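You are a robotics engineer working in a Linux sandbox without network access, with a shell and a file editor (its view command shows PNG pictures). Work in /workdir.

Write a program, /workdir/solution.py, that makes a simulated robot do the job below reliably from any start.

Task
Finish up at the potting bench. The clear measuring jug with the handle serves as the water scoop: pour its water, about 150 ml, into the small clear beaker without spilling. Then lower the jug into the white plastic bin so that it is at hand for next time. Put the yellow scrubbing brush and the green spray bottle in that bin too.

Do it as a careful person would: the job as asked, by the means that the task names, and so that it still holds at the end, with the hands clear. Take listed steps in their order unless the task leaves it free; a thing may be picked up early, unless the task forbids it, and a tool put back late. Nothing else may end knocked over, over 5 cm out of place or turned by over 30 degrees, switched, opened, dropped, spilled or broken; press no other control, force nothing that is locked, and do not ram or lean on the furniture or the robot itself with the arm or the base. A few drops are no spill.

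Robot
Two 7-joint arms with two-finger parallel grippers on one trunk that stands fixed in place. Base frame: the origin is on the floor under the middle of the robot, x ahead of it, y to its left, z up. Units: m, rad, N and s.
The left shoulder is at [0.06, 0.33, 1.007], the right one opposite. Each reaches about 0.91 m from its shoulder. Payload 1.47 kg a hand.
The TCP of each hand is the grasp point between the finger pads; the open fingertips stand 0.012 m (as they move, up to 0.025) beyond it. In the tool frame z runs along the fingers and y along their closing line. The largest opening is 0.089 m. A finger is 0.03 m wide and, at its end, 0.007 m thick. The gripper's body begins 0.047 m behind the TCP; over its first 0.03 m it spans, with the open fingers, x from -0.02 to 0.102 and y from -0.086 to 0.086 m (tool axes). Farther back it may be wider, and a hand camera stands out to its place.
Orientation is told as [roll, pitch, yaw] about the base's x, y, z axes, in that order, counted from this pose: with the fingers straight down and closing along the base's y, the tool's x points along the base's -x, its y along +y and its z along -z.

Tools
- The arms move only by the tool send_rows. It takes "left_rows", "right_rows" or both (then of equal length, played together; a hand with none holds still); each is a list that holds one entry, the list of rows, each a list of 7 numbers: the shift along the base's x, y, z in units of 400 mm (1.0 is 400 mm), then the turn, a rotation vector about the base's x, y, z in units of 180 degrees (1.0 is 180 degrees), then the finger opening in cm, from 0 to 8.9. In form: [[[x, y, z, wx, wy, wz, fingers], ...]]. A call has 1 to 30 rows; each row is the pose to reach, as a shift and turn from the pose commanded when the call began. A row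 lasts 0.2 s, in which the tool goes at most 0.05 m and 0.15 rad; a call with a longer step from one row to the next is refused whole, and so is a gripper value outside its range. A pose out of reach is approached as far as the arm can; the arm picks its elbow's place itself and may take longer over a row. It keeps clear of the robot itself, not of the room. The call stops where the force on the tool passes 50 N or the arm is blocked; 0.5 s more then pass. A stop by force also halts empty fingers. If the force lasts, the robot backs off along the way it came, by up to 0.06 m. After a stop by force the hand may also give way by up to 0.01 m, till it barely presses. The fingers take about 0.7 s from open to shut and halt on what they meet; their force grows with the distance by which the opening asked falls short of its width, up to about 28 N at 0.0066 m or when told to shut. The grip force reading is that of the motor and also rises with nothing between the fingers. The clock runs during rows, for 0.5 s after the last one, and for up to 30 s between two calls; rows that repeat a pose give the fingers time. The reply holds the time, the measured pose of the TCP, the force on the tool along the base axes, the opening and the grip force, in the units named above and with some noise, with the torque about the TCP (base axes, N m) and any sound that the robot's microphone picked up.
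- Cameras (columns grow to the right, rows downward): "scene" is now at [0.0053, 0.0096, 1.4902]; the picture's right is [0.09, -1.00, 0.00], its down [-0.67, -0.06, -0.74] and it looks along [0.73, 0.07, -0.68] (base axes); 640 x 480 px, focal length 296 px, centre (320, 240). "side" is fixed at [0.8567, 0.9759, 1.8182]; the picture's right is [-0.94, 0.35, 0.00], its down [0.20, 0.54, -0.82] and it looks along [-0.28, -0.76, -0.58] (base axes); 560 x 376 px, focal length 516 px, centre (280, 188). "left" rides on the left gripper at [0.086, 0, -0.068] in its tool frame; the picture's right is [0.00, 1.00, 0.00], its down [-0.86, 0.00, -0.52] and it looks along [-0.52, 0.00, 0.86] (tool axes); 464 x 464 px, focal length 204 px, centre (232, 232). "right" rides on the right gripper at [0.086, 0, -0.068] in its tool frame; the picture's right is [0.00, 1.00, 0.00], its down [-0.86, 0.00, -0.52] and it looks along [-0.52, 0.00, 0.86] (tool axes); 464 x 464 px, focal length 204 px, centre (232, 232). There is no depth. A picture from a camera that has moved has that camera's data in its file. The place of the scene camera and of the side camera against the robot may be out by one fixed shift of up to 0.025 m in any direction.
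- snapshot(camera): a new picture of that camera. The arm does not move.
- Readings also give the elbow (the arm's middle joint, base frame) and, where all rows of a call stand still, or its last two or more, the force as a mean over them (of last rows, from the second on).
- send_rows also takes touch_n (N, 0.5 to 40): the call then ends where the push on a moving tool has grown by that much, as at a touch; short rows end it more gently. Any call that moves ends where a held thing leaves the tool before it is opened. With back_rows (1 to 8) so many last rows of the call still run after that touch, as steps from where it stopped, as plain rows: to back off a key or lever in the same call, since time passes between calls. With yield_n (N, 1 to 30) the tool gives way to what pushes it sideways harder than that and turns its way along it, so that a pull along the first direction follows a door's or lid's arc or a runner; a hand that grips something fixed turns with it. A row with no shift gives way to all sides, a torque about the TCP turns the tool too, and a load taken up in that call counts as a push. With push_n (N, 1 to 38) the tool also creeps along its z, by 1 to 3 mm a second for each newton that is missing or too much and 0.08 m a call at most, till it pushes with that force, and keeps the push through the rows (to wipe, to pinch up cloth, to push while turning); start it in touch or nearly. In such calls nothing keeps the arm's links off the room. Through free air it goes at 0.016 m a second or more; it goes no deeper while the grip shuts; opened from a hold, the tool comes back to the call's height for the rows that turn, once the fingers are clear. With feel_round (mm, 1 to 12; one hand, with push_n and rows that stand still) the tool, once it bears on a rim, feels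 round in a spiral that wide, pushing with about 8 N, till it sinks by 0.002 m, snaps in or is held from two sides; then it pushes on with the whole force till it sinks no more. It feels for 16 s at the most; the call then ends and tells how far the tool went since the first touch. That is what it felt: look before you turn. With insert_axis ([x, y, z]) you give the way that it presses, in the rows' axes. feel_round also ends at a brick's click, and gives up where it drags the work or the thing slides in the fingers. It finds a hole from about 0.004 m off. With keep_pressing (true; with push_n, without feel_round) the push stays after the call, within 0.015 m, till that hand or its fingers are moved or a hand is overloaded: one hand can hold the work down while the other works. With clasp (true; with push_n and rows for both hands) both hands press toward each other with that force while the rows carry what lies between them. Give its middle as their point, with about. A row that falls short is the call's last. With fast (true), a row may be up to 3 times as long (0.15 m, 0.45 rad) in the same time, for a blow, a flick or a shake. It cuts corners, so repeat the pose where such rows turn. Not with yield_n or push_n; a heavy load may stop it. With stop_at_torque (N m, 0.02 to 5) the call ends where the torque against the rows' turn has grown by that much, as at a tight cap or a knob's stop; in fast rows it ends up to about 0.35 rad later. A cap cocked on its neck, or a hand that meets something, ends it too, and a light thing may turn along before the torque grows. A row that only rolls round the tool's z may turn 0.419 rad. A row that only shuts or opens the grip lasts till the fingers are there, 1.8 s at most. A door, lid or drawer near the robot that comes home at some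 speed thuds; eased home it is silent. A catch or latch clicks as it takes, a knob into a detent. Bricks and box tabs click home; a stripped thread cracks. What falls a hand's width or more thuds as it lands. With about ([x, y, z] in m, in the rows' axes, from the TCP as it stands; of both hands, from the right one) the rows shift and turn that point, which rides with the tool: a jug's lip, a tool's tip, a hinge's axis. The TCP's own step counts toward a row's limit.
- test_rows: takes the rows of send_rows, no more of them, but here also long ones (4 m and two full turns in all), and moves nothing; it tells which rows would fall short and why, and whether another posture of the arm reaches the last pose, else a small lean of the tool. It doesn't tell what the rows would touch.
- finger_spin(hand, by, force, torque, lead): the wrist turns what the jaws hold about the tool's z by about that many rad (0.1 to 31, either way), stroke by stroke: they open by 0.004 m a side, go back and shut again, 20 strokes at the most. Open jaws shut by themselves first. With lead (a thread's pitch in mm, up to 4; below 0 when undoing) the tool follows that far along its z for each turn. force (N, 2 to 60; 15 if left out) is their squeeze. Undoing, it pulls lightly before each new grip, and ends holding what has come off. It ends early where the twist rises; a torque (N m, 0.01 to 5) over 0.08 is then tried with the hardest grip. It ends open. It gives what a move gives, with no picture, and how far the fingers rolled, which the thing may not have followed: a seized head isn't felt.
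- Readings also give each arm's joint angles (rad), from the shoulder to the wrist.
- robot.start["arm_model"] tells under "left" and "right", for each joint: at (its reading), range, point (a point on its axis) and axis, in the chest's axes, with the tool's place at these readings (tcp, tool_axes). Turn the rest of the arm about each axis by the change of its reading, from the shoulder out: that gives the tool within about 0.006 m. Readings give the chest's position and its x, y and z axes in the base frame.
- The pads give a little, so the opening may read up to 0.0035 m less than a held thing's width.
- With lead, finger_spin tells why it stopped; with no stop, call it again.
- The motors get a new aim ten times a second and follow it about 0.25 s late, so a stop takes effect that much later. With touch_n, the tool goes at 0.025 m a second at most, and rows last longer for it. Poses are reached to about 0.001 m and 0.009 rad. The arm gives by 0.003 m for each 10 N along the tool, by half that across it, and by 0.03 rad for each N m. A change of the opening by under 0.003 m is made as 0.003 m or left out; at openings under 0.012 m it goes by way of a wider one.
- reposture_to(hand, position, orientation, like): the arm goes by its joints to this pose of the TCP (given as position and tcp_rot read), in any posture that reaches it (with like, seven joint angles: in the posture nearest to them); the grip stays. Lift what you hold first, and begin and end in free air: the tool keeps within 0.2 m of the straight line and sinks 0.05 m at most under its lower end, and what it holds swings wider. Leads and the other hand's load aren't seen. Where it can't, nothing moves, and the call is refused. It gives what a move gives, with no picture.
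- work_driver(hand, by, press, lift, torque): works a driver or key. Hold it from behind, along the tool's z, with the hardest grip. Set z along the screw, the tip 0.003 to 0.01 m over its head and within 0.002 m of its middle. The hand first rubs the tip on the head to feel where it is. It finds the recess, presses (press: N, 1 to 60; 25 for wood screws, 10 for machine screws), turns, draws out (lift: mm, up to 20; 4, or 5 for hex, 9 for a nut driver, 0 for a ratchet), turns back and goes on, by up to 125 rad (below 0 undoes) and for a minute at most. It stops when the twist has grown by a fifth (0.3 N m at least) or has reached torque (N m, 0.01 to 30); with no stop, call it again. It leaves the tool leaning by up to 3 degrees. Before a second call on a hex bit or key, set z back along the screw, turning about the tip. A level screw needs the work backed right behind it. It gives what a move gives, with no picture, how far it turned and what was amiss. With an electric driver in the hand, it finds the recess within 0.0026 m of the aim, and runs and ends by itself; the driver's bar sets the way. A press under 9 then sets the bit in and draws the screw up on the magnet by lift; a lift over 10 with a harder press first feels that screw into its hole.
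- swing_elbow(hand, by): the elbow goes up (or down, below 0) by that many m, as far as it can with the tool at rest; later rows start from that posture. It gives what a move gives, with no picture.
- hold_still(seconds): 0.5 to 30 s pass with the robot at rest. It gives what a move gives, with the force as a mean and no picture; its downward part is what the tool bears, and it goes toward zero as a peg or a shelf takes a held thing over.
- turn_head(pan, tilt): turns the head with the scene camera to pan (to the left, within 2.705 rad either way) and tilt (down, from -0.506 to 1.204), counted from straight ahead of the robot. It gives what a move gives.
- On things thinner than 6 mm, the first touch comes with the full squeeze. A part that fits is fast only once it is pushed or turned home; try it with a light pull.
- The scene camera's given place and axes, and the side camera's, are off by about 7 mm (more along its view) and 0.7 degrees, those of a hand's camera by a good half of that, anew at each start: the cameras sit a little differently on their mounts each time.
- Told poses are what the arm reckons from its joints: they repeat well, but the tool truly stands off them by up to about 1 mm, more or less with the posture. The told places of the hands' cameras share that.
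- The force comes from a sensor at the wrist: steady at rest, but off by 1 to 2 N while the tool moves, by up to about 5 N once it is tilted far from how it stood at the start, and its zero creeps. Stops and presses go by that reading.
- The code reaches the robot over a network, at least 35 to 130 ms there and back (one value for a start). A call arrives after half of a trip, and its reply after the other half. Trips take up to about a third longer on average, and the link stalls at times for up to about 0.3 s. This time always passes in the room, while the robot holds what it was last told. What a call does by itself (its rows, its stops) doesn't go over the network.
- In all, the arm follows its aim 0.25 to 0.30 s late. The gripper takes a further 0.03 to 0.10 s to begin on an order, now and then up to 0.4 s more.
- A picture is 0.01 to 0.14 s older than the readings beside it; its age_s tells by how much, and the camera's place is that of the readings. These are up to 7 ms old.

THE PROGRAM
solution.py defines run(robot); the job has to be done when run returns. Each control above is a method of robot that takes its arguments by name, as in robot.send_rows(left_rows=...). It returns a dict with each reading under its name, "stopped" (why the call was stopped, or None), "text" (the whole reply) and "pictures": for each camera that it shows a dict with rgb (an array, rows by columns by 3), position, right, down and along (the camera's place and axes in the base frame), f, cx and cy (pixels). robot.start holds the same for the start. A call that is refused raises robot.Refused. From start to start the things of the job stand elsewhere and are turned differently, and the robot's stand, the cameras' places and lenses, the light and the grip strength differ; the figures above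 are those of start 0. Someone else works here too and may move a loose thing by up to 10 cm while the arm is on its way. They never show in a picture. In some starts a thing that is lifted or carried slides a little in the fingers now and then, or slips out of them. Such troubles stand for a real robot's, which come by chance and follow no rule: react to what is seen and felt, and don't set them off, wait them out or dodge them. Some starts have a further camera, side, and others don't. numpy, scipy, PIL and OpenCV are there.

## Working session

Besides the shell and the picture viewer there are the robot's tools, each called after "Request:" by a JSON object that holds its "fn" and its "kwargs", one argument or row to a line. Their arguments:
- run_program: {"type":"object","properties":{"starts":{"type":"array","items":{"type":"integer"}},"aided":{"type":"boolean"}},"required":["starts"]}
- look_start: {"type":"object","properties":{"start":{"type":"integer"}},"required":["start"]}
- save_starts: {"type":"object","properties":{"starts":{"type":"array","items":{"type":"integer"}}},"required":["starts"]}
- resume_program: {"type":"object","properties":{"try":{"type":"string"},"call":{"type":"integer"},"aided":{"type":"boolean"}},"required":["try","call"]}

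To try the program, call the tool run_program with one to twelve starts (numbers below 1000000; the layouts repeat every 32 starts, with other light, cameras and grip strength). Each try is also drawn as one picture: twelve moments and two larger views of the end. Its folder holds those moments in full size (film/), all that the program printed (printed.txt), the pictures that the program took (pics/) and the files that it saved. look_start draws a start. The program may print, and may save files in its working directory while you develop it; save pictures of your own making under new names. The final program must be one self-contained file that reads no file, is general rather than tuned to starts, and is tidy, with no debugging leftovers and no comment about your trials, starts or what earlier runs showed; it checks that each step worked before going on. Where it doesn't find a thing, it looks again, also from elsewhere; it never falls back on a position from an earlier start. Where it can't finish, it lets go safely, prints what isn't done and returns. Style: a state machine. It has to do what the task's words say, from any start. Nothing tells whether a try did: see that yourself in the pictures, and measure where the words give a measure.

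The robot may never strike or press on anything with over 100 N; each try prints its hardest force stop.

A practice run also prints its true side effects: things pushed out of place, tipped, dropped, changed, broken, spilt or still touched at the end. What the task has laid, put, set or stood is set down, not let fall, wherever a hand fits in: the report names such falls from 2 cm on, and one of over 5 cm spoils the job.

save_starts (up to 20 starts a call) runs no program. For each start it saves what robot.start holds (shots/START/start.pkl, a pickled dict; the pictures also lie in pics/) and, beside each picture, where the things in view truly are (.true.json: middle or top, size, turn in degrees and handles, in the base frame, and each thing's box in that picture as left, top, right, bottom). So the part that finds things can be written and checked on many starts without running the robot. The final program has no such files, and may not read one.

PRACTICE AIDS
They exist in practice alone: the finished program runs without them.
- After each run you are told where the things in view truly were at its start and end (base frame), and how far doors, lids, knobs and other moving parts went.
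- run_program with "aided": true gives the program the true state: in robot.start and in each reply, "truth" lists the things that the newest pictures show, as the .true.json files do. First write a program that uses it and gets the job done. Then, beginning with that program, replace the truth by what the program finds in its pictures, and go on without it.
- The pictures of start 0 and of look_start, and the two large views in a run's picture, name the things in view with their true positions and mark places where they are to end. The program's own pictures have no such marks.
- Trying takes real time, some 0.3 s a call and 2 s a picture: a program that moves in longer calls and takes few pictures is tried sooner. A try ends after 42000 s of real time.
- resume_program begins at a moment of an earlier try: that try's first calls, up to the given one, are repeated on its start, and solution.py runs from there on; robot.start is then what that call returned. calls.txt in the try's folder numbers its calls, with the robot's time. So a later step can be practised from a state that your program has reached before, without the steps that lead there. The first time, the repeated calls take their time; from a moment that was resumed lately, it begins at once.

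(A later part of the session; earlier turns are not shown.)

```bash
cd /workdir && cat src/f_job.py src/z_drop.py src/z_record.py
```

```text
# ---------------------------------------------------------------- the job

STOW_ORDER = ("jug", "brush", "bottle")
MOST_STEPS, MOST_ERRANDS = 240, 10        # in all, and for one thing
PARKED = (0.30, 0.58, 1.28, -0.55, 0.9)
LOOKOUTS = [(0.33, 0.30, 1.29, -0.25, 0.85), (0.50, 0.22, 1.27, -0.2, 0.8), (0.45, 0.48, 1.26, -0.7, 0.85),
            (0.35, 0.48, 1.29, 0.2, 0.6)]
# The pour: the tilts to pass in degrees, the turn of one row in rad, and whether to check the aim first.
POUR_STEPS = [((30, 45), 0.05, True), ((52, 62), 0.025, True), ((75,), 0.008, True), ((78, 88), 0.0085, False),
              ((100,), 0.02, False)]
LEAST_WATER, LEAST_WEIGHT = 0.6, 0.5      # N
LONGEST_SLIDE = 0.011                     # in the fingers; after more, the grip is no longer trusted
UP = np.array([0.0, 0.0, 1.0])


def other(hand):
    return HANDS[hand == "left"]


@dataclass
class Pour:
    beaker: np.ndarray     # the pose that the lip is aimed at
    heading: float
    extra: float
    load: float            # on the hand, before the jug is tipped


@dataclass
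class Errand:
    """What one hand is doing with one thing."""
    name: str
    hand: str
    grip: Grip
    hover: np.ndarray             # the posture from which it comes
    spot: np.ndarray = None       # where on the bench to set it down, if it is only taken for a better grip
    hold: np.ndarray = None       # the tool's pose in the thing's frame, while it is held
    seen: np.ndarray = None       # the same, as the hand's camera sees it
    pour: Pour = None             # while it is over the beaker
    goal: np.ndarray = None       # the thing's pose where it is being set down
    over: np.ndarray = None       # the tool's pose high over that, once it has started down

    @property
    def label(self):
        return SHAPES[self.name].label

    @property
    def has_slid(self):
        return length((self.hold - self.grip.tool)[:3, 3]) > LONGEST_SLIDE


class Job:
    """The state machine. Each state is a method that does one step, checks it, and returns the next state.

    begin > survey > choose > approach > take > (bring_to_beaker > pour > tip_back >)
        draw_in > bring > set_down > check_place > survey ...
    A state that raises Trouble is followed by recover.
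    """

    def __init__(self, robot):
        self.body = Body(robot)
        self.eyes = Eyes(self.body)
        self.parked = {hand: arm.posture_at(*PARKED) for hand, arm in self.body.arms.items()}
        self.lookout = {hand: arm.posture_at(*LOOKOUTS[0]) for hand, arm in self.body.arms.items()}
        self.grips = {"pour": pouring_grips(), "jug": jug_grips(), "brush": brush_grips(), "bottle": bottle_grips(),
                      "lying bottle": lying_bottle_grips()}
        self.errands_begun = dict.fromkeys(STOW_ORDER, 0)
        self.world = None
        self.errand = None
        self.blocked_spots = []
        self.times_emptied, self.water_out = 0, 0.0
        self.stowed = set()
        self.given_up = {}        # the reason for each thing, or for "water"

    def run(self):
        state = self.begin
        for _ in range(MOST_STEPS):
            try:
                state = state()
            except Trouble as trouble:
                print(f"Trouble in {state.__name__}: {trouble}.")
                state = self.recover
            if state is None:
                break
        self.let_go()
        self.report()

    # ---- what is left to do

    @property
    def poured(self):
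        return self.times_emptied > 0 and self.water_out > LEAST_WATER

    def must_pour(self, name):
        return name == "jug" and not self.poured and "water" not in self.given_up

    def left_to_stow(self):
        return [name for name in STOW_ORDER if name not in self.stowed and name not in self.given_up]

    def report(self):
        undone = [] if self.poured else [("water", "the water is not poured into the beaker")]
        undone += [(name, f"the {SHAPES[name].label} is not in the bin") for name in STOW_ORDER
                   if name not in self.stowed]
        for key, text in undone:
            print(f"Not done: {text} ({self.given_up.get(key, 'the job was broken off')}).")
        if not undone:
            print("Done: the water is in the beaker; the jug, the brush and the spray bottle are in the bin.")

    # ---- seeing

    def note(self, name, pose):
        """Enters a thing's pose in the map. What is in the bin goes along when the bin is moved."""
        if name == "bin" and name in self.world.things:
            before = self.world.things[name]
            pose = pose @ turn_z(np.pi * (np.cos(yaw_of(pose) - yaw_of(before)) < 0))
            if has_moved(before, pose, 0.012, rad(4)):
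                for inside in self.stowed:
                    self.world = self.world.moved(inside, pose @ invert(before) @ self.world.things[inside])
        self.world = self.world.moved(name, pose)

    def find(self, name, views):
        """Finds a thing: near its last place, or else anywhere. Returns whether it shows."""
        finder = Finder(name, views, self.world)
        pose = finder.around(self.world.things[name]) if name in self.world.things else None
        if pose is None:
            pose = finder.anywhere(may_lie=self.errands_begun.get(name, 0) > 0)
        if pose is not None:
            self.note(name, pose)
        return pose is not None

    def look_for(self, names):
        """Looks from one lookout after the other until these things have shown. Returns those that have not."""
        for lookout in LOOKOUTS:
            self.go_to_lookout(lookout)
            views = self.eyes.look()
            self.world = self.world or self.eyes.get_bearings(views)
            names = [name for name in names if not self.find(name, views)]
            if not names:
                break
        if self.poured:
            self.follow_up("beaker", views)
        return names

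    def follow_up(self, name, views):
        """Measures a thing near its last place. Returns whether it shows there."""
        pose = Finder(name, views, self.world).around(self.world.things[name])
        if pose is not None:
            self.note(name, pose)
        return pose is not None

    def confirm(self, name, views, planned, distance, angle):
        """Measures a thing anew, and checks that the plan made for it still holds."""
        if not self.follow_up(name, views):
            raise Trouble(f"the {SHAPES[name].label} does not show where it was")
        if has_moved(planned, self.world.things[name], distance, angle):
            raise Trouble(f"the {SHAPES[name].label} has been moved")

    def holds_something(self):
        return self.errand is not None and self.errand.hold is not None and self.body.width(self.errand.hand) > 0.002

    def check_hold(self):
        """Checks that the thing is still in the fingers, and measures how it sits there. Returns the hand's view."""
        errand, tool = self.errand, self.body.tool(self.errand.hand)
        if not self.holds_something():
            raise Trouble(f"the {errand.label} is no longer in the fingers")
        views = self.eyes.look(errand.hand)
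        finder = Finder(errand.name, views, self.world)
        if errand.seen is None:
            errand.seen = finder.as_seen(tool, errand.hold)
        else:
            errand.hold, errand.seen = np.array([errand.hold, errand.seen]) @ invert(finder.slide(tool, errand.seen))
        self.note(errand.name, tool @ invert(errand.hold))
        return views

    def look_all_round(self):
        """Checks the hold, and returns the views of all cameras."""
        return self.check_hold() + self.eyes.look(other(self.errand.hand), "scene")

    # ---- planning

    def planner(self, hand, name=None, world=None, other_joints=None):
        rest = self.parked[other(hand)] if other_joints is None else other_joints
        return Planner(self.body.arms[hand], world or self.world, self.body.arms[other(hand)].solids(rest), name)

    def held_plans(self):
        errand = self.errand
        return Plans(cost=np.zeros(1), choice=np.zeros(1, int), joints=self.body.joints(errand.hand)[None],
                     grip=errand.hold[None], way_out=errand.grip.way_out[None])

    def ways_on(self, name, hand, world):
        """The grips, and the ways in which this hand can do all that is next for the thing."""
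        planner = self.planner(hand, name, world)
        if self.must_pour(name):
            return self.grips["pour"], planner.pours(planner.takes(self.grips["pour"], self.lookout[hand]))
        grips = self.grips[world.kind_of(name)]
        return grips, planner.stows(planner.takes(grips, self.lookout[hand], 8))

    def sparing(self, name, ways, world, count=12):
        """The cost and the way to stow a thing that is the cheapest together with stowing the later ones."""
        later = self.left_to_stow()[self.left_to_stow().index(name) + 1:]
        for spot in self.blocked_spots:
            ways.cost = ways.cost + 15 * (length((ways.goal - spot)[:, :2, 3]) < 0.03)
        ways, best = ways.best(count, cell_of(ways.goal, 0.04)), (np.inf, None)
        for k, cost in enumerate(ways.cost):
            if cost + USUAL_COST * len(later) < best[0]:
                cost += self.cost_to_stow(later[0], world.moved(name, ways.goal[k])) if later else 0
                best = min(best, (cost, ways[k:k + 1]), key=lambda option: option[0])
        return best

    def cost_to_stow(self, name, world):
        """Of this thing, with the hand on its side, and of those after it."""
        hand = HANDS[int(world.things[name][1, 3] < 0)]
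        planner = self.planner(hand, name, world)
        takes = planner.takes(self.grips[world.kind_of(name)], self.lookout[hand], 8)
        ways = planner.stows(takes)
        if len(ways):
            return self.sparing(name, ways, world, 3)[0]
        return 30.0 if len(takes) else 60.0

    def way_to_regrip(self, name, plans_of):
        """The cost, the hand and the way to set the thing down on the bench so that a hand can go on with it."""
        options = []
        for hand, taker in itertools.product(plans_of, HANDS):
            handy = (0.48, 0.13 * self.body.arms[taker].outward)
            ways = self.planner(hand, name).shifts(plans_of[hand], handy)
            if len(ways):
                ways = ways.best(8, np.round(yaw_of(ways.goal) / rad(60)))
                options += [(ways.cost[k] + 0.5 * k, hand, taker, ways[k:k + 1]) for k in range(len(ways))]
        best = (np.inf, None, None)
        for cost, hand, taker, way in sorted(options, key=lambda option: option[0]):
            if cost + 4 > best[0]:
                break
            onward = self.ways_on(name, taker, self.world.moved(name, way.goal[0]))[1]
            if len(onward) and cost + onward.cost.min() < best[0]:
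                best = (cost + onward.cost.min(), hand, way)
        return best

    def errands_for(self, name):
        """The (cost, errand) of each hand that can deal with the thing, and of a detour if those are poor."""
        options = []
        for hand in HANDS:
            grips, ways = self.ways_on(name, hand, self.world)
            if len(ways):
                cost = ways.cost.min()
                way = (ways if self.must_pour(name) else self.sparing(name, ways, self.world)[1])[0]
                options.append((cost, Errand(name, hand, grips[way.choice], way.hover)))
        if all(cost > REGRIP_COST + 6 for cost, _ in options):
            grips = self.grips[self.world.kind_of(name)]
            takes = {hand: self.planner(hand, name).takes(grips, self.lookout[hand], 10) for hand in HANDS}
            cost, hand, way = self.way_to_regrip(name, takes)
            if way is not None:
                way = way[0]
                options.append((cost + 4, Errand(name, hand, grips[way.choice], way.hover, way.goal)))
        return options

    # ---- moving

    def draw_back(self, hand, direction):
        """Takes an empty hand away: in this direction, or else straight up or back, as far as there is room."""
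        tool = self.body.tool(hand)
        steps = [far * way for far in (HOVER, CLOSE_BY) for way in (direction, UP, -tool[:3, 2])]
        targets = shift(*np.transpose(steps)) @ tool
        plans = Plans(cost=np.zeros(1), joints=self.body.joints(hand)[None]).branch(target=targets)
        plans = self.planner(hand, self.errand and self.errand.name).play(plans, targets[:, None])
        self.body.follow(hand, [plans.target[0] if len(plans) else shift(*0.04 * direction) @ tool], pace=0.015)

    def open_and_leave(self):
        errand = self.errand
        self.body.set_fingers(errand.hand, errand.grip.opening)
        errand.hold = None
        thing = self.body.tool(errand.hand) @ invert(errand.grip.tool)
        self.draw_back(errand.hand, thing[:3, :3] @ errand.grip.way_out)

    def swing_to(self, hand, joints):
        """Takes an empty hand to a posture, by a clear way."""
        for _ in range(3):
            now = self.body.joints(hand)
            if np.abs(now - joints).max() < 0.15:
                return
            if self.world is None:
                way = [joints]
            else:
                way = self.planner(hand, other_joints=self.body.joints(other(hand))).swings(now, joints[None])[0]
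            if way is not None:
                for posture in way:
                    self.body.swing(hand, posture)
                return
            self.draw_back(hand, UP)
        raise Trouble(f"the {hand} arm has no clear way")

    def go_to_lookout(self, lookout):
        """Raises both hands high over the bench, where their cameras see all of it."""
        for hand in sorted(HANDS, key=lambda hand: -self.body.tool(hand)[0, 3]):
            if np.abs(self.body.joints(hand) - self.lookout[hand]).max() > 0.8:
                self.swing_to(hand, self.parked[hand])
        for hand, arm in self.body.arms.items():
            self.body.follow(hand, [arm.pose_at(*lookout)], pace=0.045)

    def tip(self, degrees, twist):
        errand, pour = self.errand, self.errand.pour
        route = pouring_pose(pour.beaker, pour.heading, pour.extra, rad(degrees)) @ errand.hold
        self.body.follow(errand.hand, route, pace=0.012, twist=twist)

    def carry_on(self):
        """The state that goes on with what is held. Water is only poured from a sound grip."""
        errand = self.errand
        if errand.spot is not None:
            return self.bring
        if self.must_pour(errand.name):
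            return self.bring if errand.has_slid else self.bring_to_beaker
        return self.draw_in

    def let_go(self):
        """Leaves nothing in the hands, and the hands clear."""
        with suppress(Trouble):
            if self.holds_something():
                self.body.lower_until_borne(self.errand.hand, 0.3)
            if self.errand:
                self.open_and_leave()

    # ---- states

    def begin(self):
        self.body.call("turn_head", pan=0.0, tilt=0.72)
        return self.survey

    def survey(self):
        """Finds all that is still needed."""
        self.errand = None
        for name in self.look_for(["bin", *self.left_to_stow()] + ["beaker"] * self.must_pour("jug")):
            affected = {"bin": ("water", *STOW_ORDER), "beaker": ("water", "jug"), "jug": ("water", "jug")}
            for key in affected.get(name, (name,)):
                self.given_up[key] = f"the {SHAPES[name].label} was not found"
        return self.choose

    def choose(self):
        """Picks the next thing, the hand and the grip."""
        if not self.left_to_stow():
            return None
        name = self.left_to_stow()[0]
        if self.must_pour(name) and has_fallen(self.world.things[name]):
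            self.given_up["water"] = "the jug fell over"
        options = self.errands_for(name) if self.errands_begun[name] < MOST_ERRANDS else []
        if options:
            self.errand = min(options, key=lambda option: option[0])[1]
            self.errands_begun[name] += 1
            self.errand.grip.cost += FAILED_COST      # taken back if the grip works
            return self.approach
        if self.world.in_bin(name):
            self.stowed.add(name)
        else:
            self.given_up[name] = "no hand could take it there"
        return self.choose

    def approach(self):
        """Brings the open hand close, and measures the thing at each stop until two looks agree."""
        errand, body = self.errand, self.body
        planned = self.world.things[errand.name]
        self.swing_to(other(errand.hand), self.parked[other(errand.hand)])
        body.set_fingers(errand.hand, errand.grip.opening)
        self.swing_to(errand.hand, errand.hover)
        distance = HOVER
        for _ in range(6):
            before = self.world.things[errand.name]
            self.confirm(errand.name, self.eyes.look(errand.hand), planned, 0.025, rad(15))
            now = self.world.things[errand.name]
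            if distance == CLOSE_BY and not has_moved(before, now, 0.006, rad(6)):
                return self.take
            distance = CLOSE_BY
            body.follow(errand.hand, [now @ errand.grip.backed_off(distance)], pace=0.02)
        raise Trouble(f"the {errand.label} does not show steadily")

    def take(self):
        """Grips and lifts the thing. If it does not hang as it should, it is put back for another try."""
        errand, body = self.errand, self.body
        pose = self.world.things[errand.name]
        body.follow(errand.hand, [pose @ errand.grip.backed_off(CLOSE_BY), pose @ errand.grip.tool], pace=0.005,
                    touch_n=4)
        empty = body.load(errand.hand)
        if abs(body.set_fingers(errand.hand, 0.0) - errand.grip.width) > 0.006:
            raise Trouble(f"the fingers did not close on the {errand.label} as they should")
        errand.hold = errand.grip.tool
        errand.grip.cost -= FAILED_COST
        self.check_hold()
        body.follow(errand.hand, [shift(z=0.025) @ body.tool(errand.hand)], pace=0.008)
        weight = body.load(errand.hand) - empty
        self.check_hold()
        if weight < LEAST_WEIGHT or errand.has_slid:
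            errand.goal = errand.spot = pose
            return self.set_down
        return self.carry_on()

    def bring_to_beaker(self):
        errand, body = self.errand, self.body
        pours = self.planner(errand.hand, "jug").pours(self.held_plans())
        if not len(pours):
            return self.bring
        body.follow(errand.hand, pours.route[0], pace=0.02, twist=0.08)
        errand.pour = Pour(self.world.things["beaker"], pours.heading[0], pours.extra[0], body.load(errand.hand))
        return self.pour

    def pour(self):
        """Tips the jug slowly about its lip. Until the water runs, the grip and the beaker are measured anew."""
        errand = self.errand
        planned = errand.pour.beaker
        for degrees, twist, check in POUR_STEPS:
            if check:
                self.confirm("beaker", self.check_hold(), planned, 0.02, np.inf)
                errand.pour.beaker = self.world.things["beaker"]
                if errand.has_slid:
                    raise Trouble("the jug has slid in the fingers")
            self.tip(degrees, twist)
        self.body.call("hold_still", seconds=1.5)
        self.times_emptied += 1
        return self.tip_back

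    def tip_back(self):
        """Rights the jug, and weighs how much water has left it."""
        errand, body = self.errand, self.body
        tilt = np.degrees(tilt_of(body.tool(errand.hand) @ invert(errand.hold)))
        self.tip([degrees for degrees in (78, 62, 45) if degrees < tilt - 3] + [20], 0.08)
        self.water_out += errand.pour.load - body.load(errand.hand)
        errand.pour = None
        if self.times_emptied > 1 and not self.poured:
            self.given_up["water"] = "none came out of the jug"
        if self.must_pour("jug"):
            self.find("beaker", self.look_all_round())
        else:
            self.check_hold()
        return self.carry_on()

    def draw_in(self):
        """Before the thing is lifted over the bin's rim, it is carried low to a safe part of the bench."""
        errand = self.errand
        if SHAPES[errand.name].lowest(self.world.things[errand.name]) < BENCH + BIN_HEIGHT:
            planner = self.planner(errand.hand, errand.name)
            ways = planner.stows(planner.low_moves(self.held_plans()))
            if len(ways):
                self.body.follow(errand.hand, ways.via[:1], pace=0.02)
                self.check_hold()
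        return self.bring

    def bring(self):
        """Carries the thing to just over its spot: in the bin, or on the bench if it needs a new grip."""
        errand, body = self.errand, self.body
        planner, planned, ways = self.planner(errand.hand, errand.name), self.world.things["bin"], []
        if errand.spot is not None:
            ways = planner.sets_down(self.held_plans(), errand.spot[None], [0.0], OVER_BENCH, (0.0,))
        elif not self.must_pour(errand.name):
            ways = planner.stows(self.held_plans())
            ways = self.sparing(errand.name, ways, self.world)[1] if len(ways) else ways
        if not len(ways):
            ways = self.way_to_regrip(errand.name, {errand.hand: self.held_plans()})[2]
        if ways is None:
            ways = planner.shifts(self.held_plans(), body.tool(errand.hand)[:2, 3])
        if not len(ways):
            self.let_go()
            return self.survey
        errand.goal, hold = ways.goal[0], errand.hold
        body.follow(errand.hand, ways.route[0, :4], pace=0.025)
        self.confirm("bin", self.look_all_round(), planned, 0.012, rad(4))
        if has_moved(hold, errand.hold, 0.004, rad(2)):
            return self.bring
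        errand.over = body.tool(errand.hand)
        body.follow(errand.hand, [shift(z=LAST_DROP) @ errand.goal @ errand.hold], pace=0.005, touch_n=4)
        return self.set_down

    def set_down(self):
        """Lowers the thing until it stands, and lets go."""
        errand = self.errand
        self.body.lower_until_borne(errand.hand, LAST_DROP + 0.025)
        if not self.holds_something():
            raise Trouble(f"the {errand.label} is no longer in the fingers")
        self.note(errand.name, errand.goal)
        self.open_and_leave()
        return self.check_place

    def check_place(self):
        """Looks where the thing has come to stand: from close by, or else from the lookouts."""
        errand = self.errand
        views = self.eyes.look(errand.hand)
        if errand.name == "jug" and self.world.in_bin("jug"):
            self.note("jug", Finder("jug", views, self.world, JUG_IN_BIN).near(errand.goal))
        elif not self.follow_up(errand.name, views) and self.look_for([errand.name]):
            return self.survey
        if errand.spot is None and self.world.in_bin(errand.name):
            self.stowed.add(errand.name)
        return self.survey

    def recover(self):
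        """Goes on with what is still held, after a new look. Else takes the hand away and starts afresh."""
        errand = self.errand
        self.body.call("hold_still", seconds=1.0)
        if self.holds_something():
            if errand.pour:
                return self.tip_back
            if errand.over is not None:
                way_back, errand.over = errand.over, None
                self.blocked_spots.append(errand.goal)
                self.body.follow(errand.hand, [way_back], pace=0.01)
            views = self.look_all_round()
            for name in self.world.things.keys() - self.stowed - {errand.name}:
                self.follow_up(name, views)
            return self.carry_on()
        if errand:
            if errand.hold is not None:
                self.world = self.world.without(errand.name)
            with suppress(Trouble):
                self.open_and_leave()
        return self.survey


def run(robot):
    Job(robot).run()


import inspect
DROP = {"jug", "brush", "bottle"}
_follow = Body.follow
def follow(self, hand, route, **k):
    frame = inspect.stack(0)[1]
    job = frame.frame.f_locals.get('self'); e = getattr(job, 'errand', None)
    if frame.function == 'bring' and e.name in DROP and not job.must_pour(e.name) and e.spot is None and len(route) == 4:
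        DROP.discard(e.name)
        rng = np.random.default_rng(int(abs(self.joints(hand)).sum() * 1000))
        poses = self.rows_to(hand, route, 0.025, 0.1)
        _follow(self, hand, poses[:rng.integers(2, max(3, int(0.7 * len(poses))))])
        print('drop', e.name, np.round(self.tool(hand)[:3, 3], 2), self.readings['time_s'])
        self.set_fingers(hand, 0.089 if e.name == 'bottle' else e.grip.opening); self.set_fingers(hand, 0.0)
        raise Trouble('let go for practice')
    return _follow(self, hand, route, **k)
Body.follow = follow


_run = run
def run(robot):
    import pickle, inspect, time
    log=[]; calls=[]; fits=[]
    def state():
        e=job.errand
        return dict(errand=e and dict(name=e.name,hand=e.hand,hold=e.hold,grip=e.grip.tool,seen=e.seen,goal=e.goal),world=job.world and dict(vars(job.world)))
    class Spy:
        start=robot.start; Refused=robot.Refused
        def __getattr__(s,n):
            f=getattr(robot,n)
            def g(**k):
                tags=[fr.function for fr in inspect.stack(0)[1:10]]; t0=time.time()
                try: r=f(**k)
                except robot.Refused as why:
                    print('refused',len(calls),n,str(why)[:90]); raise
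                calls.append(dict(name=n,args=k,tags=tags,reply={a:b for a,b in r.items() if a not in('pictures',)},wall=(t0,time.time()),**state()))
                if n=='snapshot':
                    pics={c:{**p,'rgb':cv2.imencode('.png',p['rgb'])[1]} for c,p in r['pictures'].items()}
                    log.append(dict(call=len(calls),tags=tags,camera=k['camera'],pictures=pics,truth=r.get('truth'),readings={a:b for a,b in job.body.readings.items() if a not in('pictures','truth','text','arm_model')},
                        cams=job.world and {c:dict(vars(v)) for c,v in job.eyes.cameras.items()},**state()))
                return r
            return g
    shows,slide=Finder.shows,Finder.slide
    def shows2(s,pose):
        if inspect.stack(0)[1].function!='slide': fits.append(dict(call=len(calls),kind=inspect.stack(0)[1].function,name=s.name,pose=pose,q=s.quality(pose),views=len(s.sights)))
        return shows(s,pose)
    def slide2(s,tool,seen):
        D=slide(s,tool,seen)
        fits.append(dict(call=len(calls),kind='hold',name=s.name,pose=tool@D@invert(job.errand.hold),slide=D,q=s.quality(tool@D@invert(seen)),views=len(s.sights))); return D
    Finder.shows,Finder.slide=shows2,slide2
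    job=Job(Spy())
    try: job.run()
    finally:
        pickle.dump((robot.start,log),open('log.pkl','wb')); pickle.dump(calls,open('calls.pkl','wb')); pickle.dump(fits,open('fits.pkl','wb'))
```

```bash
cd /workdir && cat src/d_eyes.py
```

```text
# ---------------------------------------------------------------- pictures

# Shades as log(red / green) and log(blue / green), less those of the bench's wood. Gloss makes them paler.
SHADES = {"wood": [(0.03, -0.07), (-0.06, 0.1)], "wall": [(-0.45, 0.07)], "white": [(-0.34, 0.35)],
          "yellow": [(-0.19, -0.48), (-0.23, -0.25), (-0.26, -0.05)], "green": [(-0.97, -0.25), (-0.62, -0.2)],
          "orange": [(0.1, -0.55), (0.14, -1.0), (0.14, -1.5)]}
PALE = {"white": ("white",), "printed": ("white", "yellow", "green", "orange")}
USUAL_WOOD = np.float32([0.43, -0.47, 4.65])


def sample(image, pixels):
    """The image's values at pixel positions (..., 2); zero outside it."""
    flat = pixels.reshape(-1, 2).astype(np.float32)
    values = cv2.remap(image, np.resize(flat, (len(flat) // 1000 + 1, 1000, 2)), None, cv2.INTER_LINEAR)
    return values.reshape((-1,) + image.shape[2:])[:len(flat)].reshape(pixels.shape[:-1] + image.shape[2:])


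def blurred(image, blur):
    return cv2.GaussianBlur(image, (0, 0), blur)


def slope(image, blur):
    return (0.5 + 0.5 * blur) * np.dstack(np.gradient(blurred(image, blur))[::-1])


def fill(image, pixels, value):
    corners = np.round(8 * np.clip(pixels, -3000, 3000)).astype(np.int32)
    cv2.fillConvexPoly(image, cv2.convexHull(corners), value, cv2.LINE_8, 3)


def across(pixels, within):
    """Unit steps in the picture across a curve (..., points, 2), away from a pixel within it."""
    along = np.gradient(pixels, axis=-2)
    normal = along[..., ::-1] * (1, -1) / (length(along)[..., None] + 1e-9)
    return normal * np.sign(np.sum(normal * (pixels - within), -1, keepdims=True))


def bench_grid(xs, ys, z=BENCH):
    return np.stack(np.broadcast_arrays(xs[:, None], ys, z), -1)


def hand_parts(opening):
    """Convex parts that cover the fingers, their links and the gripper's body in a picture."""
    y, tip = opening / 2, finger_tip(opening)
    finger = [(y - 0.0005, tip), (y + 0.009, tip), (y - 0.0005, tip - 0.04), (y + 0.013, tip - 0.04)]
    link = [(y - 0.0005, tip - 0.033), (y + 0.015, tip - 0.033), (y / 2 + 0.002, -0.055), (0.06, -0.055)]
    parts = [np.array([(x, side * y, z) for x in (-0.0165, 0.0165) for y, z in outline])
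             for side in (-1, 1) for outline in (finger, link)]
    return parts + [combinations((-0.03, 0.022), (-0.07, 0.07), (-0.06, -0.045)).T]


@dataclass
class Camera:
    """What has been learnt about a camera."""
    offset: np.ndarray = field(default_factory=lambda: np.zeros(3))     # from its told place, in its own axes
    wood: np.ndarray = None                                             # how it sees the bench


class View:
    """One picture. For a hand's camera, hand is the tool's pose and the opening of the fingers."""

    def __init__(self, picture, camera, hand=None):
        self.camera, self.hand = camera, hand
        self.axes = np.stack([picture[key] for key in ("right", "down", "along")], 1)
        self.told_position = picture["position"]
        self.focal, self.centre = picture["f"], np.array([picture["cx"], picture["cy"]]) - 0.5
        self.size = picture["rgb"].shape[1::-1]
        red, green, blue = np.moveaxis(np.log(blurred(picture["rgb"].astype(np.float32), 0.6) + 4), -1, 0)
        colours = np.dstack([red - green, blue - green, green])
        self.wood = self.wood_in(colours) if camera.wood is None else camera.wood
        self.colours = colours - self.wood
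        red, blue, green = np.moveaxis(self.colours, -1, 0)
        self.apart = {name: np.min([np.hypot(red - a, blue - b) for a, b in shades], 0)
                      for name, shades in SHADES.items()}
        speckle = np.uint8(np.minimum(1000 * length(slope(blue + green, 0.7)), 255))
        self.calm = 1 / (1 + (cv2.medianBlur(speckle, 19)[..., None] / np.float32(20)) ** 2)

    @property
    def position(self):
        return self.told_position + self.axes @ self.camera.offset

    def wood_in(self, colours):
        seen = sample(colours, self.project(bench_grid(np.arange(0.4, 0.9, 0.01), np.arange(-0.6, 0.6, 0.01))))
        seen = seen[(np.abs(seen - USUAL_WOOD) < (0.3, 0.35, 0.7)).all(-1)]
        return np.median(seen, 0) if len(seen) > 200 else USUAL_WOOD

    def project(self, points):
        local = (points - self.position) @ self.axes
        return self.centre + self.focal * local[..., :2] / np.maximum(local[..., 2:], 0.01)

    def mask(self, bodies):
        """1 where the convex bodies (sets of points) show."""
        image = np.zeros(self.size[::-1], np.float32)
        for points in bodies:
            points = points[(points - self.position) @ self.axes[:, 2] > 0.01]
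            if len(points) > 2:
                fill(image, self.project(points), 1)
        return image


def remembered(method):
    """Keeps what the method returns in the memory of its object."""
    def recall(self, key):
        if key not in self.memory:
            self.memory[key] = method(self, key)
        return self.memory[key]
    return recall


class Sight:
    """A view made ready for one search: blind where known things are in the way."""

    def __init__(self, view, world=None, name=None):
        self.view, self.project = view, view.project
        self.memory = {}
        things = {other: pose for other, pose in (world.things if world else {}).items() if other != name}
        covers = [carry_points(things[other], part) for other in things.keys() - {"bin"}
                  for _, part in SHAPES[other].parts]
        if view.hand:
            covers += [carry_points(view.hand[0], part) for part in hand_parts(view.hand[1])]
        self.open = 1 - view.mask(covers)
        self.plain = 1.0       # zero before a pale background
        if world:
            ys = np.arange(world.right_end, 1.0, 0.04)
            top = bench_grid(np.arange(world.front, world.wall, 0.04), ys).reshape(-1, 3)
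            wall = combinations([world.wall], ys - 0.3, np.linspace(BENCH - 0.1, BENCH + 0.2, 8)).T
            self.plain = view.mask([top, wall])
            if "bin" in things:
                self.plain *= 1 - view.mask([carry_points(things["bin"], SHAPES["bin"].points)])

    @remembered
    def evidence(self, colour):
        """Per pixel: 1 for that colour, -1 for the background, and less for what may stand in front."""
        apart, names = self.view.apart, PALE.get(colour, (colour,))
        near, others = (np.min([apart[name] for name in apart if (name in names) == own], 0) for own in (True, False))
        own = np.clip(2 * (others - near) / (others + near), -1, 1)
        background = np.minimum(apart["wood"], apart["wall"]) <= others
        evidence = np.where(background | (own > 0), own, 0.3 * own) * self.open
        return np.minimum(evidence, self.plain) if colour in PALE else evidence

    @remembered
    def slopes(self, blur):
        """Per pixel, two vectors of length up to 1: toward more veil of clear plastic, and toward the darker.

        A clear wall makes what is behind it greyer; it lightens what is dark and dims what is light.
        """
        def level(vectors, noise):
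            return vectors / np.sqrt(blurred(np.sum(vectors ** 2, -1), blur) + noise ** 2)[..., None]

        (red, blue, green), calm = np.moveaxis(self.view.colours, -1, 0), self.view.calm
        way = np.tanh((0.6 - blurred(blue + green, 3)) / 0.2)[..., None]
        slopes = np.dstack([level(slope(blue - red, blur) + 0.7 * way * calm * slope(blue + green, blur), 0.03),
                            level(-calm * slope(green, blur), 0.02)])
        return slopes * cv2.erode(self.open, np.ones((5, 5)))[..., None]


# ---------------------------------------------------------------- how well poses fit a picture

COARSE, MIDDLING, FINE = 0.003, 0.0012, 0.0006      # how far an edge may be off and still count, in m


class Coloured:
    """The look of an opaque thing: the colours within its outline."""
    round, tries, enough, least_seen, clear_gain, pivot = False, 36, 0.4, 40, 3, 0.015

    def __init__(self, parts):
        self.colours = list(dict.fromkeys(colour for colour, _ in parts))
        self.parts = [corners for _, corners in parts]
        self.labels = [1 + self.colours.index(colour) for colour, _ in parts]
        self.middles = np.array([corners.mean(0) for corners in self.parts])
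        self.weights = [{"white": 0.5, "printed": 0.3}.get(colour, 1.0) for colour in self.colours]
        self.spots = [hull_points([0.8 * part + 0.2 * part.mean(0) for own, part in parts if own == colour],
                                  24 // len(self.colours)) for colour in self.colours]

    def rough(self, sight, poses):
        return sum(weight * sample(sight.evidence(colour), sight.project(carry_points(poses, spots))).sum(1)
                   for colour, weight, spots in zip(self.colours, self.weights, self.spots))

    def fit(self, sight, poses, _):
        """For each pose: the evidence for it, and how much there could be."""
        sums = np.zeros((len(poses), 2))
        pixels = [sight.project(carry_points(poses, part)) for part in self.parts]
        far_to_near = np.argsort(-length(carry_points(poses, self.middles) - sight.view.position))
        low = np.clip(np.hstack(pixels).min(1), 0, sight.view.size).astype(int)
        high = np.clip(np.hstack(pixels).max(1) + 2, 0, sight.view.size).astype(int)
        for k in np.flatnonzero((high > low).all(1)):
            labels = np.zeros((high[k] - low[k])[::-1], np.uint8)
            for part in far_to_near[k]:
                fill(labels, pixels[part][k] - low[k], self.labels[part])
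            for label, (colour, weight) in enumerate(zip(self.colours, self.weights), 1):
                seen = sight.evidence(colour)[low[k, 1]:high[k, 1], low[k, 0]:high[k, 0]][labels == label]
                sums[k] += weight * seen.sum(), weight * np.abs(seen).sum()
        return sums


@dataclass
class Curve:
    """A line that shows on a clear thing."""
    points: np.ndarray
    within: float              # the height of a point on the thing's axis that lies on its inner side
    outer: float               # the weight of the edge on its outer side,
    inner: float = 0.0         # and of that on its inner side, if it is a ridge
    half_width: float = 0.0    # of the ridge
    breadth: float = 0.0       # of a flat strap, along y
    dark: bool = False         # a dark line, and not a veil
    upright: bool = False      # only there while the thing is upright


class Clear:
    """The look of a clear, round vessel: its edges."""
    round, tries, enough, least_seen, clear_gain, pivot = True, 150, 0.27, 30, 5, 0.07

    def __init__(self, foot, rim, height, side_weight, curves):
        self.foot, self.flare, self.height = foot, (rim - foot) / height, height
        self.curves, self.side_weight = curves, side_weight

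    def sides(self, sight, poses):
        """The two lines along which the wall turns away from the camera."""
        x, y, z = carry_points(invert(poses), sight.view.position[None])[:, 0].T
        heights = self.height * np.linspace(0.2, 0.9, 6)
        radii = self.foot + self.flare * heights
        grazing = np.arccos(np.clip((self.foot + self.flare * z) / np.hypot(x, y), -1, 1))[:, None]
        for angle in np.arctan2(y, x)[:, None] + [-grazing, grazing]:
            points = np.stack(np.broadcast_arrays(radii * np.cos(angle), radii * np.sin(angle), heights), -1)
            yield Curve(points, self.height / 2, self.side_weight * (grazing > 0))

    def rough(self, sight, poses):
        return self.fit(sight, poses, COARSE)[:, 0]

    def fit(self, sight, poses, leeway):
        """For each pose: the evidence for it, and how much there could be."""
        view = sight.view
        distance = length(carry_points(poses, np.array([[0, 0, self.height]])).mean((0, 1)) - view.position)
        blur = 0.7 * 1.7 ** round(np.log(np.clip(leeway * view.focal / distance / 0.7, 1, 14)) / np.log(1.7))
        sums = np.zeros((len(poses), 2))
        for curve in [*self.curves, *self.sides(sight, poses)]:
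            if curve.upright and tilt_of(poses).mean() > rad(15):
                continue
            points = carry_points(poses, curve.points)
            pixels = view.project(points)
            normal = across(pixels, view.project(carry_points(poses, np.array([[0, 0, curve.within]]))))
            reach = np.hypot(0.9 + 0.6 * blur, curve.half_width * view.focal / length(points - view.position))
            if curve.breadth:
                edge = view.project(carry_points(poses, curve.points + (0, curve.breadth / 2, 0)))
                reach = np.maximum(reach, np.abs(np.sum((edge - pixels) * normal, -1)))
            edges = [(reach, -curve.outer), (-reach, curve.inner)] if curve.inner else [(0 * reach, -curve.outer)]
            for step, weight in edges:
                seen = sample(sight.slopes(blur), pixels + step[..., None] * normal)
                sums[:, 0] += (weight * np.sum((seen[..., 2:] if curve.dark else seen[..., :2]) * normal, -1)).sum(1)
            sums[:, 1] += (abs(curve.outer + curve.inner) * sample(sight.open, pixels)).sum(1)
        return sums


LOOKS = {name: Coloured(shape.parts) for name, shape in SHAPES.items() if shape.parts}
LOOKS["jug"] = Clear(JUG_FOOT, JUG_RIM, JUG_HEIGHT, 0.5, [
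    Curve(line(jug_rim(), 0.008) - (0, 0, 0.001), JUG_HEIGHT, 1.0, 0.6, 0.0014),
    Curve(line(JUG_HANDLE, 0.01), 0.07, 1.0, 1.0, 0.004, breadth=0.02),
    Curve(ring(0.0, JUG_FOOT, count=20), 0.0, 0.5),
    Curve(ring(0.026, 0.0502, count=20), 0.026, 0.8, upright=True)])      # the water
LOOKS["beaker"] = Clear(0.034, 0.034, BEAKER_HEIGHT, 1.0, [
    Curve(ring(BEAKER_HEIGHT - 0.001, 0.034, count=30), BEAKER_HEIGHT, 1.0, 1.0, 0.0008, dark=True),
    Curve(ring(0.0, 0.034, count=16), 0.0, 0.7)])
# Before the white of the bin the jug is too faint to be searched for, but it can be measured where it was put.
JUG_IN_BIN = Clear(JUG_FOOT, JUG_RIM, JUG_HEIGHT, 0.5, [
    Curve(line(jug_rim(), 0.008) - (0, 0, 0.001), JUG_HEIGHT, 1.0),
    Curve(ring(0.004, 0.047, count=30), 0.004, -1.0)])


# ---------------------------------------------------------------- finding things

def search(score, spread, rounds, count):
    """The offsets from zero, of about this spread, with the highest score (cross-entropy search)."""
    dice = np.random.default_rng(0)
    best = middle = np.zeros(len(spread))
    scatter = np.diag(np.square(spread))
    for _ in range(rounds):
        tries = np.vstack([best, middle, dice.multivariate_normal(middle, scatter, count)])
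        elite = tries[np.argsort(-score(tries), kind="stable")[:count // 6]]
        best, scatter = elite[0], 0.3 * scatter + 0.7 * (elite - middle).T @ (elite - middle) / len(elite)
        middle = elite.mean(0)
    return best


def mount_offset(views):
    """How far a hand's camera is off its told place, from the outline of the open, black fingertips."""
    def contrast(offsets):
        total = -2 * np.sum((offsets / 0.02) ** 2, 1)
        for view, side in itertools.product(views, (-1, 1)):
            (tool, opening), bright = view.hand, np.exp(view.colours[..., 2])
            y, tip = opening / 2 + 0.0005, 0.0105
            outline = line([(0.015, y + 0.007, -0.004), (0.015, y + 0.007, tip), (0.015, y, tip), (-0.015, y, tip),
                            (-0.015, y, -0.012)], 0.0015)
            points = carry_points(tool, np.vstack([outline, (0.005, y + 0.003, 0.0)]) * (1, side, 1))
            pixels = view.project(points - (offsets @ view.axes.T)[:, None])
            edge, normal = pixels[:, :-1], across(pixels[:, :-1], pixels[:, -1:])
            for reach in (1.0, 3.5):
                step = sample(bright, edge + reach * normal) - sample(bright, edge - reach * normal)
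                total += np.tanh(step).sum(1) * (sample(bright, pixels[:, -1]) < 0.5)
        return total
    return search(contrast, (0.003, 0.003, 0.004), 16, 200)


def motions(offsets):
    return shift(*offsets[:, :3].T) @ turn(offsets[:, 3:])


def grid(xs, ys, yaws=(0.0,)):
    x, y, yaw = combinations(xs, ys, yaws)
    return place(x, y, BENCH, yaw)


class Finder:
    """Fits one thing to a set of views."""

    def __init__(self, name, views, world, look=None):
        self.name, self.shape, self.look, self.world = name, SHAPES[name], look or LOOKS[name], world
        self.sights = [Sight(view, world, name) for view in views]

    def score(self, poses, leeway=FINE):
        return sum(self.look.fit(sight, poses, leeway)[:, 0] for sight in self.sights)

    def sums(self, pose, count=2):
        """The evidence for the pose, and how much there could be, in so many views that show it best."""
        sums = np.array([self.look.fit(sight, pose[None], FINE)[0] for sight in self.sights])
        return sums[np.argsort(-sums[:, 0])[:count]].sum(0)

    def quality(self, pose):
        """The share of the possible evidence. One view will do if the thing is hidden in the others."""
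        one, two = (evidence / max(possible, self.look.least_seen)
                    for evidence, possible in (self.sums(pose, 1), self.sums(pose)))
        return max(0.85 * one, two)

    def shows(self, pose):
        return self.quality(pose) > self.look.enough

    def nudged(self, pose, offsets):
        """The pose shifted, and turned about the thing's middle, by each of the offsets (count, 6)."""
        middle = shift(*self.shape.middle[0])
        return advance(pose @ middle, offsets[:, :3], offsets[:, 3:]) @ invert(middle)

    def settle(self, pose, distance, leeway, rounds):
        """The best pose about this far from the given one. A standing thing stays on its foot."""
        fallen, span = has_fallen(pose), np.ptp(self.shape.points[:, 0])
        spread = distance * np.array([1, 1, 0.3 * fallen, 6 * fallen, 6 * fallen, 2.5 / span])
        worth = 0.0005 * self.sums(pose)[1]

        def score(offsets):
            return self.score(self.nudged(pose, offsets), leeway) - worth * length(offsets / (spread + 1e-9))

        return self.nudged(pose, search(score, spread, rounds * (1 + fallen), self.look.tries)[None])[0]

    def near(self, pose):
        return self.settle(self.settle(pose, 0.005, MIDDLING, 5), 0.002, FINE, 6)

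    def likeliest(self, poses, count):
        scores = np.concatenate([sum(self.look.rough(sight, part) for sight in self.sights)
                                 for part in np.array_split(poses, len(poses) // 2000 + 1)])
        return poses[np.argsort(-scores)[:count]]

    def among(self, low, high, attitude=np.eye(4)):
        """The best pose with this attitude, turned any way, between two corners of a patch of the bench."""
        low = np.maximum(low, (self.world.front, self.world.right_end))
        high = np.maximum(np.minimum(high, (self.world.wall, 1.0)), low + 0.01)
        if self.look.round and tilt_of(attitude) == 0:
            spots = self.likeliest(grid(*map(np.arange, low, high, (0.007, 0.007))), 30)
            spots = (spots[:, None] @ shift(*combinations(*[np.linspace(-0.003, 0.003, 5)] * 2))).reshape(-1, 4, 4)
            spots = spots[np.argsort(-self.score(spots))[:12]]
            poses = (spots[:, None] @ turn_z(rad(np.arange(0, 360, 10)))).reshape(-1, 4, 4)
        else:
            poses = grid(*map(np.arange, low, high, (0.018, 0.018)), rad(np.arange(0, 360, 20))) @ attitude
        poses = self.likeliest(poses, 200)
        poses = poses[np.argsort(-self.score(poses, MIDDLING))]
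        tries = []
        while len(poses) and len(tries) < 4:
            tries.append(self.settle(poses[0], 0.005, MIDDLING, 4))
            move, spin = difference(poses[0], poses)
            poses = poses[(length(move) > 0.03) | (length(spin) > 0.5)]
        return self.near(tries[np.argmax(self.score(np.array(tries)))])

    def around(self, pose, reach=0.13):
        """The thing where it was, unless it clearly fits better somewhere close by. None if it doesn't show."""
        here = self.near(pose)
        middle = carry_points(pose, self.shape.middle)[0, :2]
        attitudes = self.shape.lying() if has_fallen(pose) else [np.eye(4)]
        there = self.better(here, [self.among(middle - reach, middle + reach, attitude) for attitude in attitudes])
        return there if self.shows(there) else None

    def anywhere(self, may_lie):
        low, high = (-1, -1), (2, 0.7)
        pose = self.among(low, high)
        if may_lie and self.quality(pose) < 1.6 * self.look.enough:
            pose = self.better(pose, [self.among(low, high, attitude) for attitude in self.shape.lying()])
        return pose if self.shows(pose) else None

    def better(self, pose, rivals):
        """The best of the rivals if it is clearly better than the pose, else the pose."""
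        scores = [self.score(each[None])[0] for each in (pose, *rivals)]
        scores[0] += 0.08 * abs(scores[0])
        return (pose, *rivals)[np.argmax(scores)]

    def as_seen(self, tool, hold):
        """The hold as the hand's camera sees it. At this short range it differs a little from the true one."""
        play = np.repeat([0.0015, 0.02], 3)
        worth = 0.01 * self.sums(tool @ invert(hold))[1]

        def score(offsets, leeway):
            strain = np.sum((offsets / play) ** 2, 1)
            return self.score(tool @ motions(offsets) @ invert(hold), leeway) - worth * strain

        rough = search(lambda offsets: score(offsets, MIDDLING), play, 6, self.look.tries)
        fine = rough + search(lambda more: score(rough + more, FINE), play / 2, 8, self.look.tries)
        return hold @ invert(motions(fine[None])[0])

    def slide(self, tool, seen):
        """How the thing has moved in the tool's frame since it was seen: not at all, unless that shows clearly.

        Between the pads it mostly slides downward and pivots.
        """
        play = np.array([0.01, 0.0015, 0.0003, 0.015, self.look.pivot, 0.015])
        worth = 0.01 * self.sums(tool @ invert(seen))[1]
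        down = -tool[2, :3] * (1, 0, 1) / (length(tool[2, [0, 2]]) + 1e-9)
        ways = np.array([down, np.cross(down, (0, 1, 0)), (0, 1, 0)])

        def slides(offsets):
            return motions(np.c_[offsets[:, :3] @ ways, offsets[:, 3:]])

        def score(offsets, leeway=FINE, stiffness=1.0):
            strain = np.sum((offsets / play) ** 2, 1) + (np.minimum(offsets[:, 0], 0) / 0.002) ** 2
            return self.score(tool @ slides(offsets) @ invert(seen), leeway) - stiffness * worth * strain

        def close_in(offsets, spread, *how):
            return offsets + search(lambda more: score(offsets + more, *how), spread * play, 8, self.look.tries)

        same = close_in(0 * play, 0.1, FINE, 20.0)
        others = [close_in(close_in(first, 0.3, MIDDLING), 0.15) for first in (same, close_in(same, 1.0, COARSE))]
        gains = score(np.array(others)) - score(same[None])
        best = slides(np.array(others))[np.argmax(gains)]
        is_clear = gains.max() > self.look.clear_gain * worth and self.shows(tool @ best @ invert(seen))
        return best if is_clear else np.eye(4)


def find_bench(views):
    """The bench's front edge and right end, from where wood shows at its height."""
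    xs, ys = np.arange(0.15, 1.15, 0.004), np.arange(-1.0, 0.6, 0.01)
    wood = sum(sample(Sight(view).evidence("wood"), view.project(bench_grid(xs, ys))) for view in views)
    deep = round(BENCH_DEPTH / 0.004)
    first = np.argmax(np.convolve(wood[:, ys > -0.5].sum(1), np.ones(deep), "valid"))
    end = np.argmin(np.cumsum(wood[first:first + deep].sum(0)))
    return xs[first], min(ys[end], -0.5)


def find_clutter(views, world):
    """Low boxes over the patches of the bench where no wood shows and no known thing is."""
    xs, ys = np.arange(world.front + 0.02, world.wall - 0.02, 0.01), np.arange(world.right_end + 0.03, 0.9, 0.01)
    seen = []
    for view in views:
        known = view.mask([carry_points(pose, SHAPES[name].points) for name, pose in world.things.items()])
        evidence = Sight(view).evidence("wood") * (1 - cv2.dilate(known, np.ones((7, 7))))
        seen.append(sample(evidence, view.project(bench_grid(xs, ys))))
    covered = (np.min(seen, 0) < -0.1) & (np.max(seen, 0) < 0.5)
    patches, _ = ndimage.label(ndimage.binary_opening(ndimage.binary_closing(covered), np.ones((5, 5))))
    return [box_solid((xs[x][0] - 0.025, ys[y][0] - 0.025, BENCH), (xs[x][-1] + 0.025, ys[y][-1] + 0.025, BENCH + 0.04))
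            for x, y in ndimage.find_objects(patches)]


def scene_offset(view, world):
    """How far the head's camera is off its told place, from the things that the hands' cameras have found."""
    finders = [Finder(name, [view], world) for name in world.things]
    possible = [max(finder.sums(world.things[finder.name])[1], finder.look.least_seen) for finder in finders]

    def score(offsets):
        back = shift(*-(offsets @ view.axes.T).T)
        return sum(finder.score(back @ world.things[finder.name], MIDDLING) / most
                   for finder, most in zip(finders, possible))
    return view.camera.offset + search(score, (0.012, 0.012, 0.012), 12, 48)


class Eyes:
    """The hands' cameras and the head's."""

    def __init__(self, body):
        self.body = body
        self.cameras = {name: Camera() for name in (*HANDS, "scene")}
        self.first_views = [self.view_of(hand, body.readings["pictures"][hand]) for hand in HANDS]

    def view_of(self, name, picture):
        hand = (self.body.tool(name), self.body.width(name)) if name in HANDS else None
        return View(picture, self.cameras[name], hand)

    def look(self, *names):
        """New pictures of these cameras, or of all."""
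        return [self.view_of(name, self.body.picture(name)) for name in names or self.cameras]

    def get_bearings(self, views):
        """Learns from a picture of each camera how it sees and sits, and returns a first map of the bench."""
        *hand_views, scene_view = views
        for view in views:
            view.camera.wood = view.wood
        for view, first_view in zip(hand_views, self.first_views):
            view.camera.offset = mount_offset([view, first_view])
        world = World(*find_bench(hand_views), {}, [])
        for name in SHAPES:
            pose = Finder(name, hand_views, world).anywhere(may_lie=False)
            if pose is not None:
                world = world.moved(name, pose)
        if world.things:
            scene_view.camera.offset = scene_offset(scene_view, world)
        return replace(world, clutter=find_clutter(hand_views, world))
```

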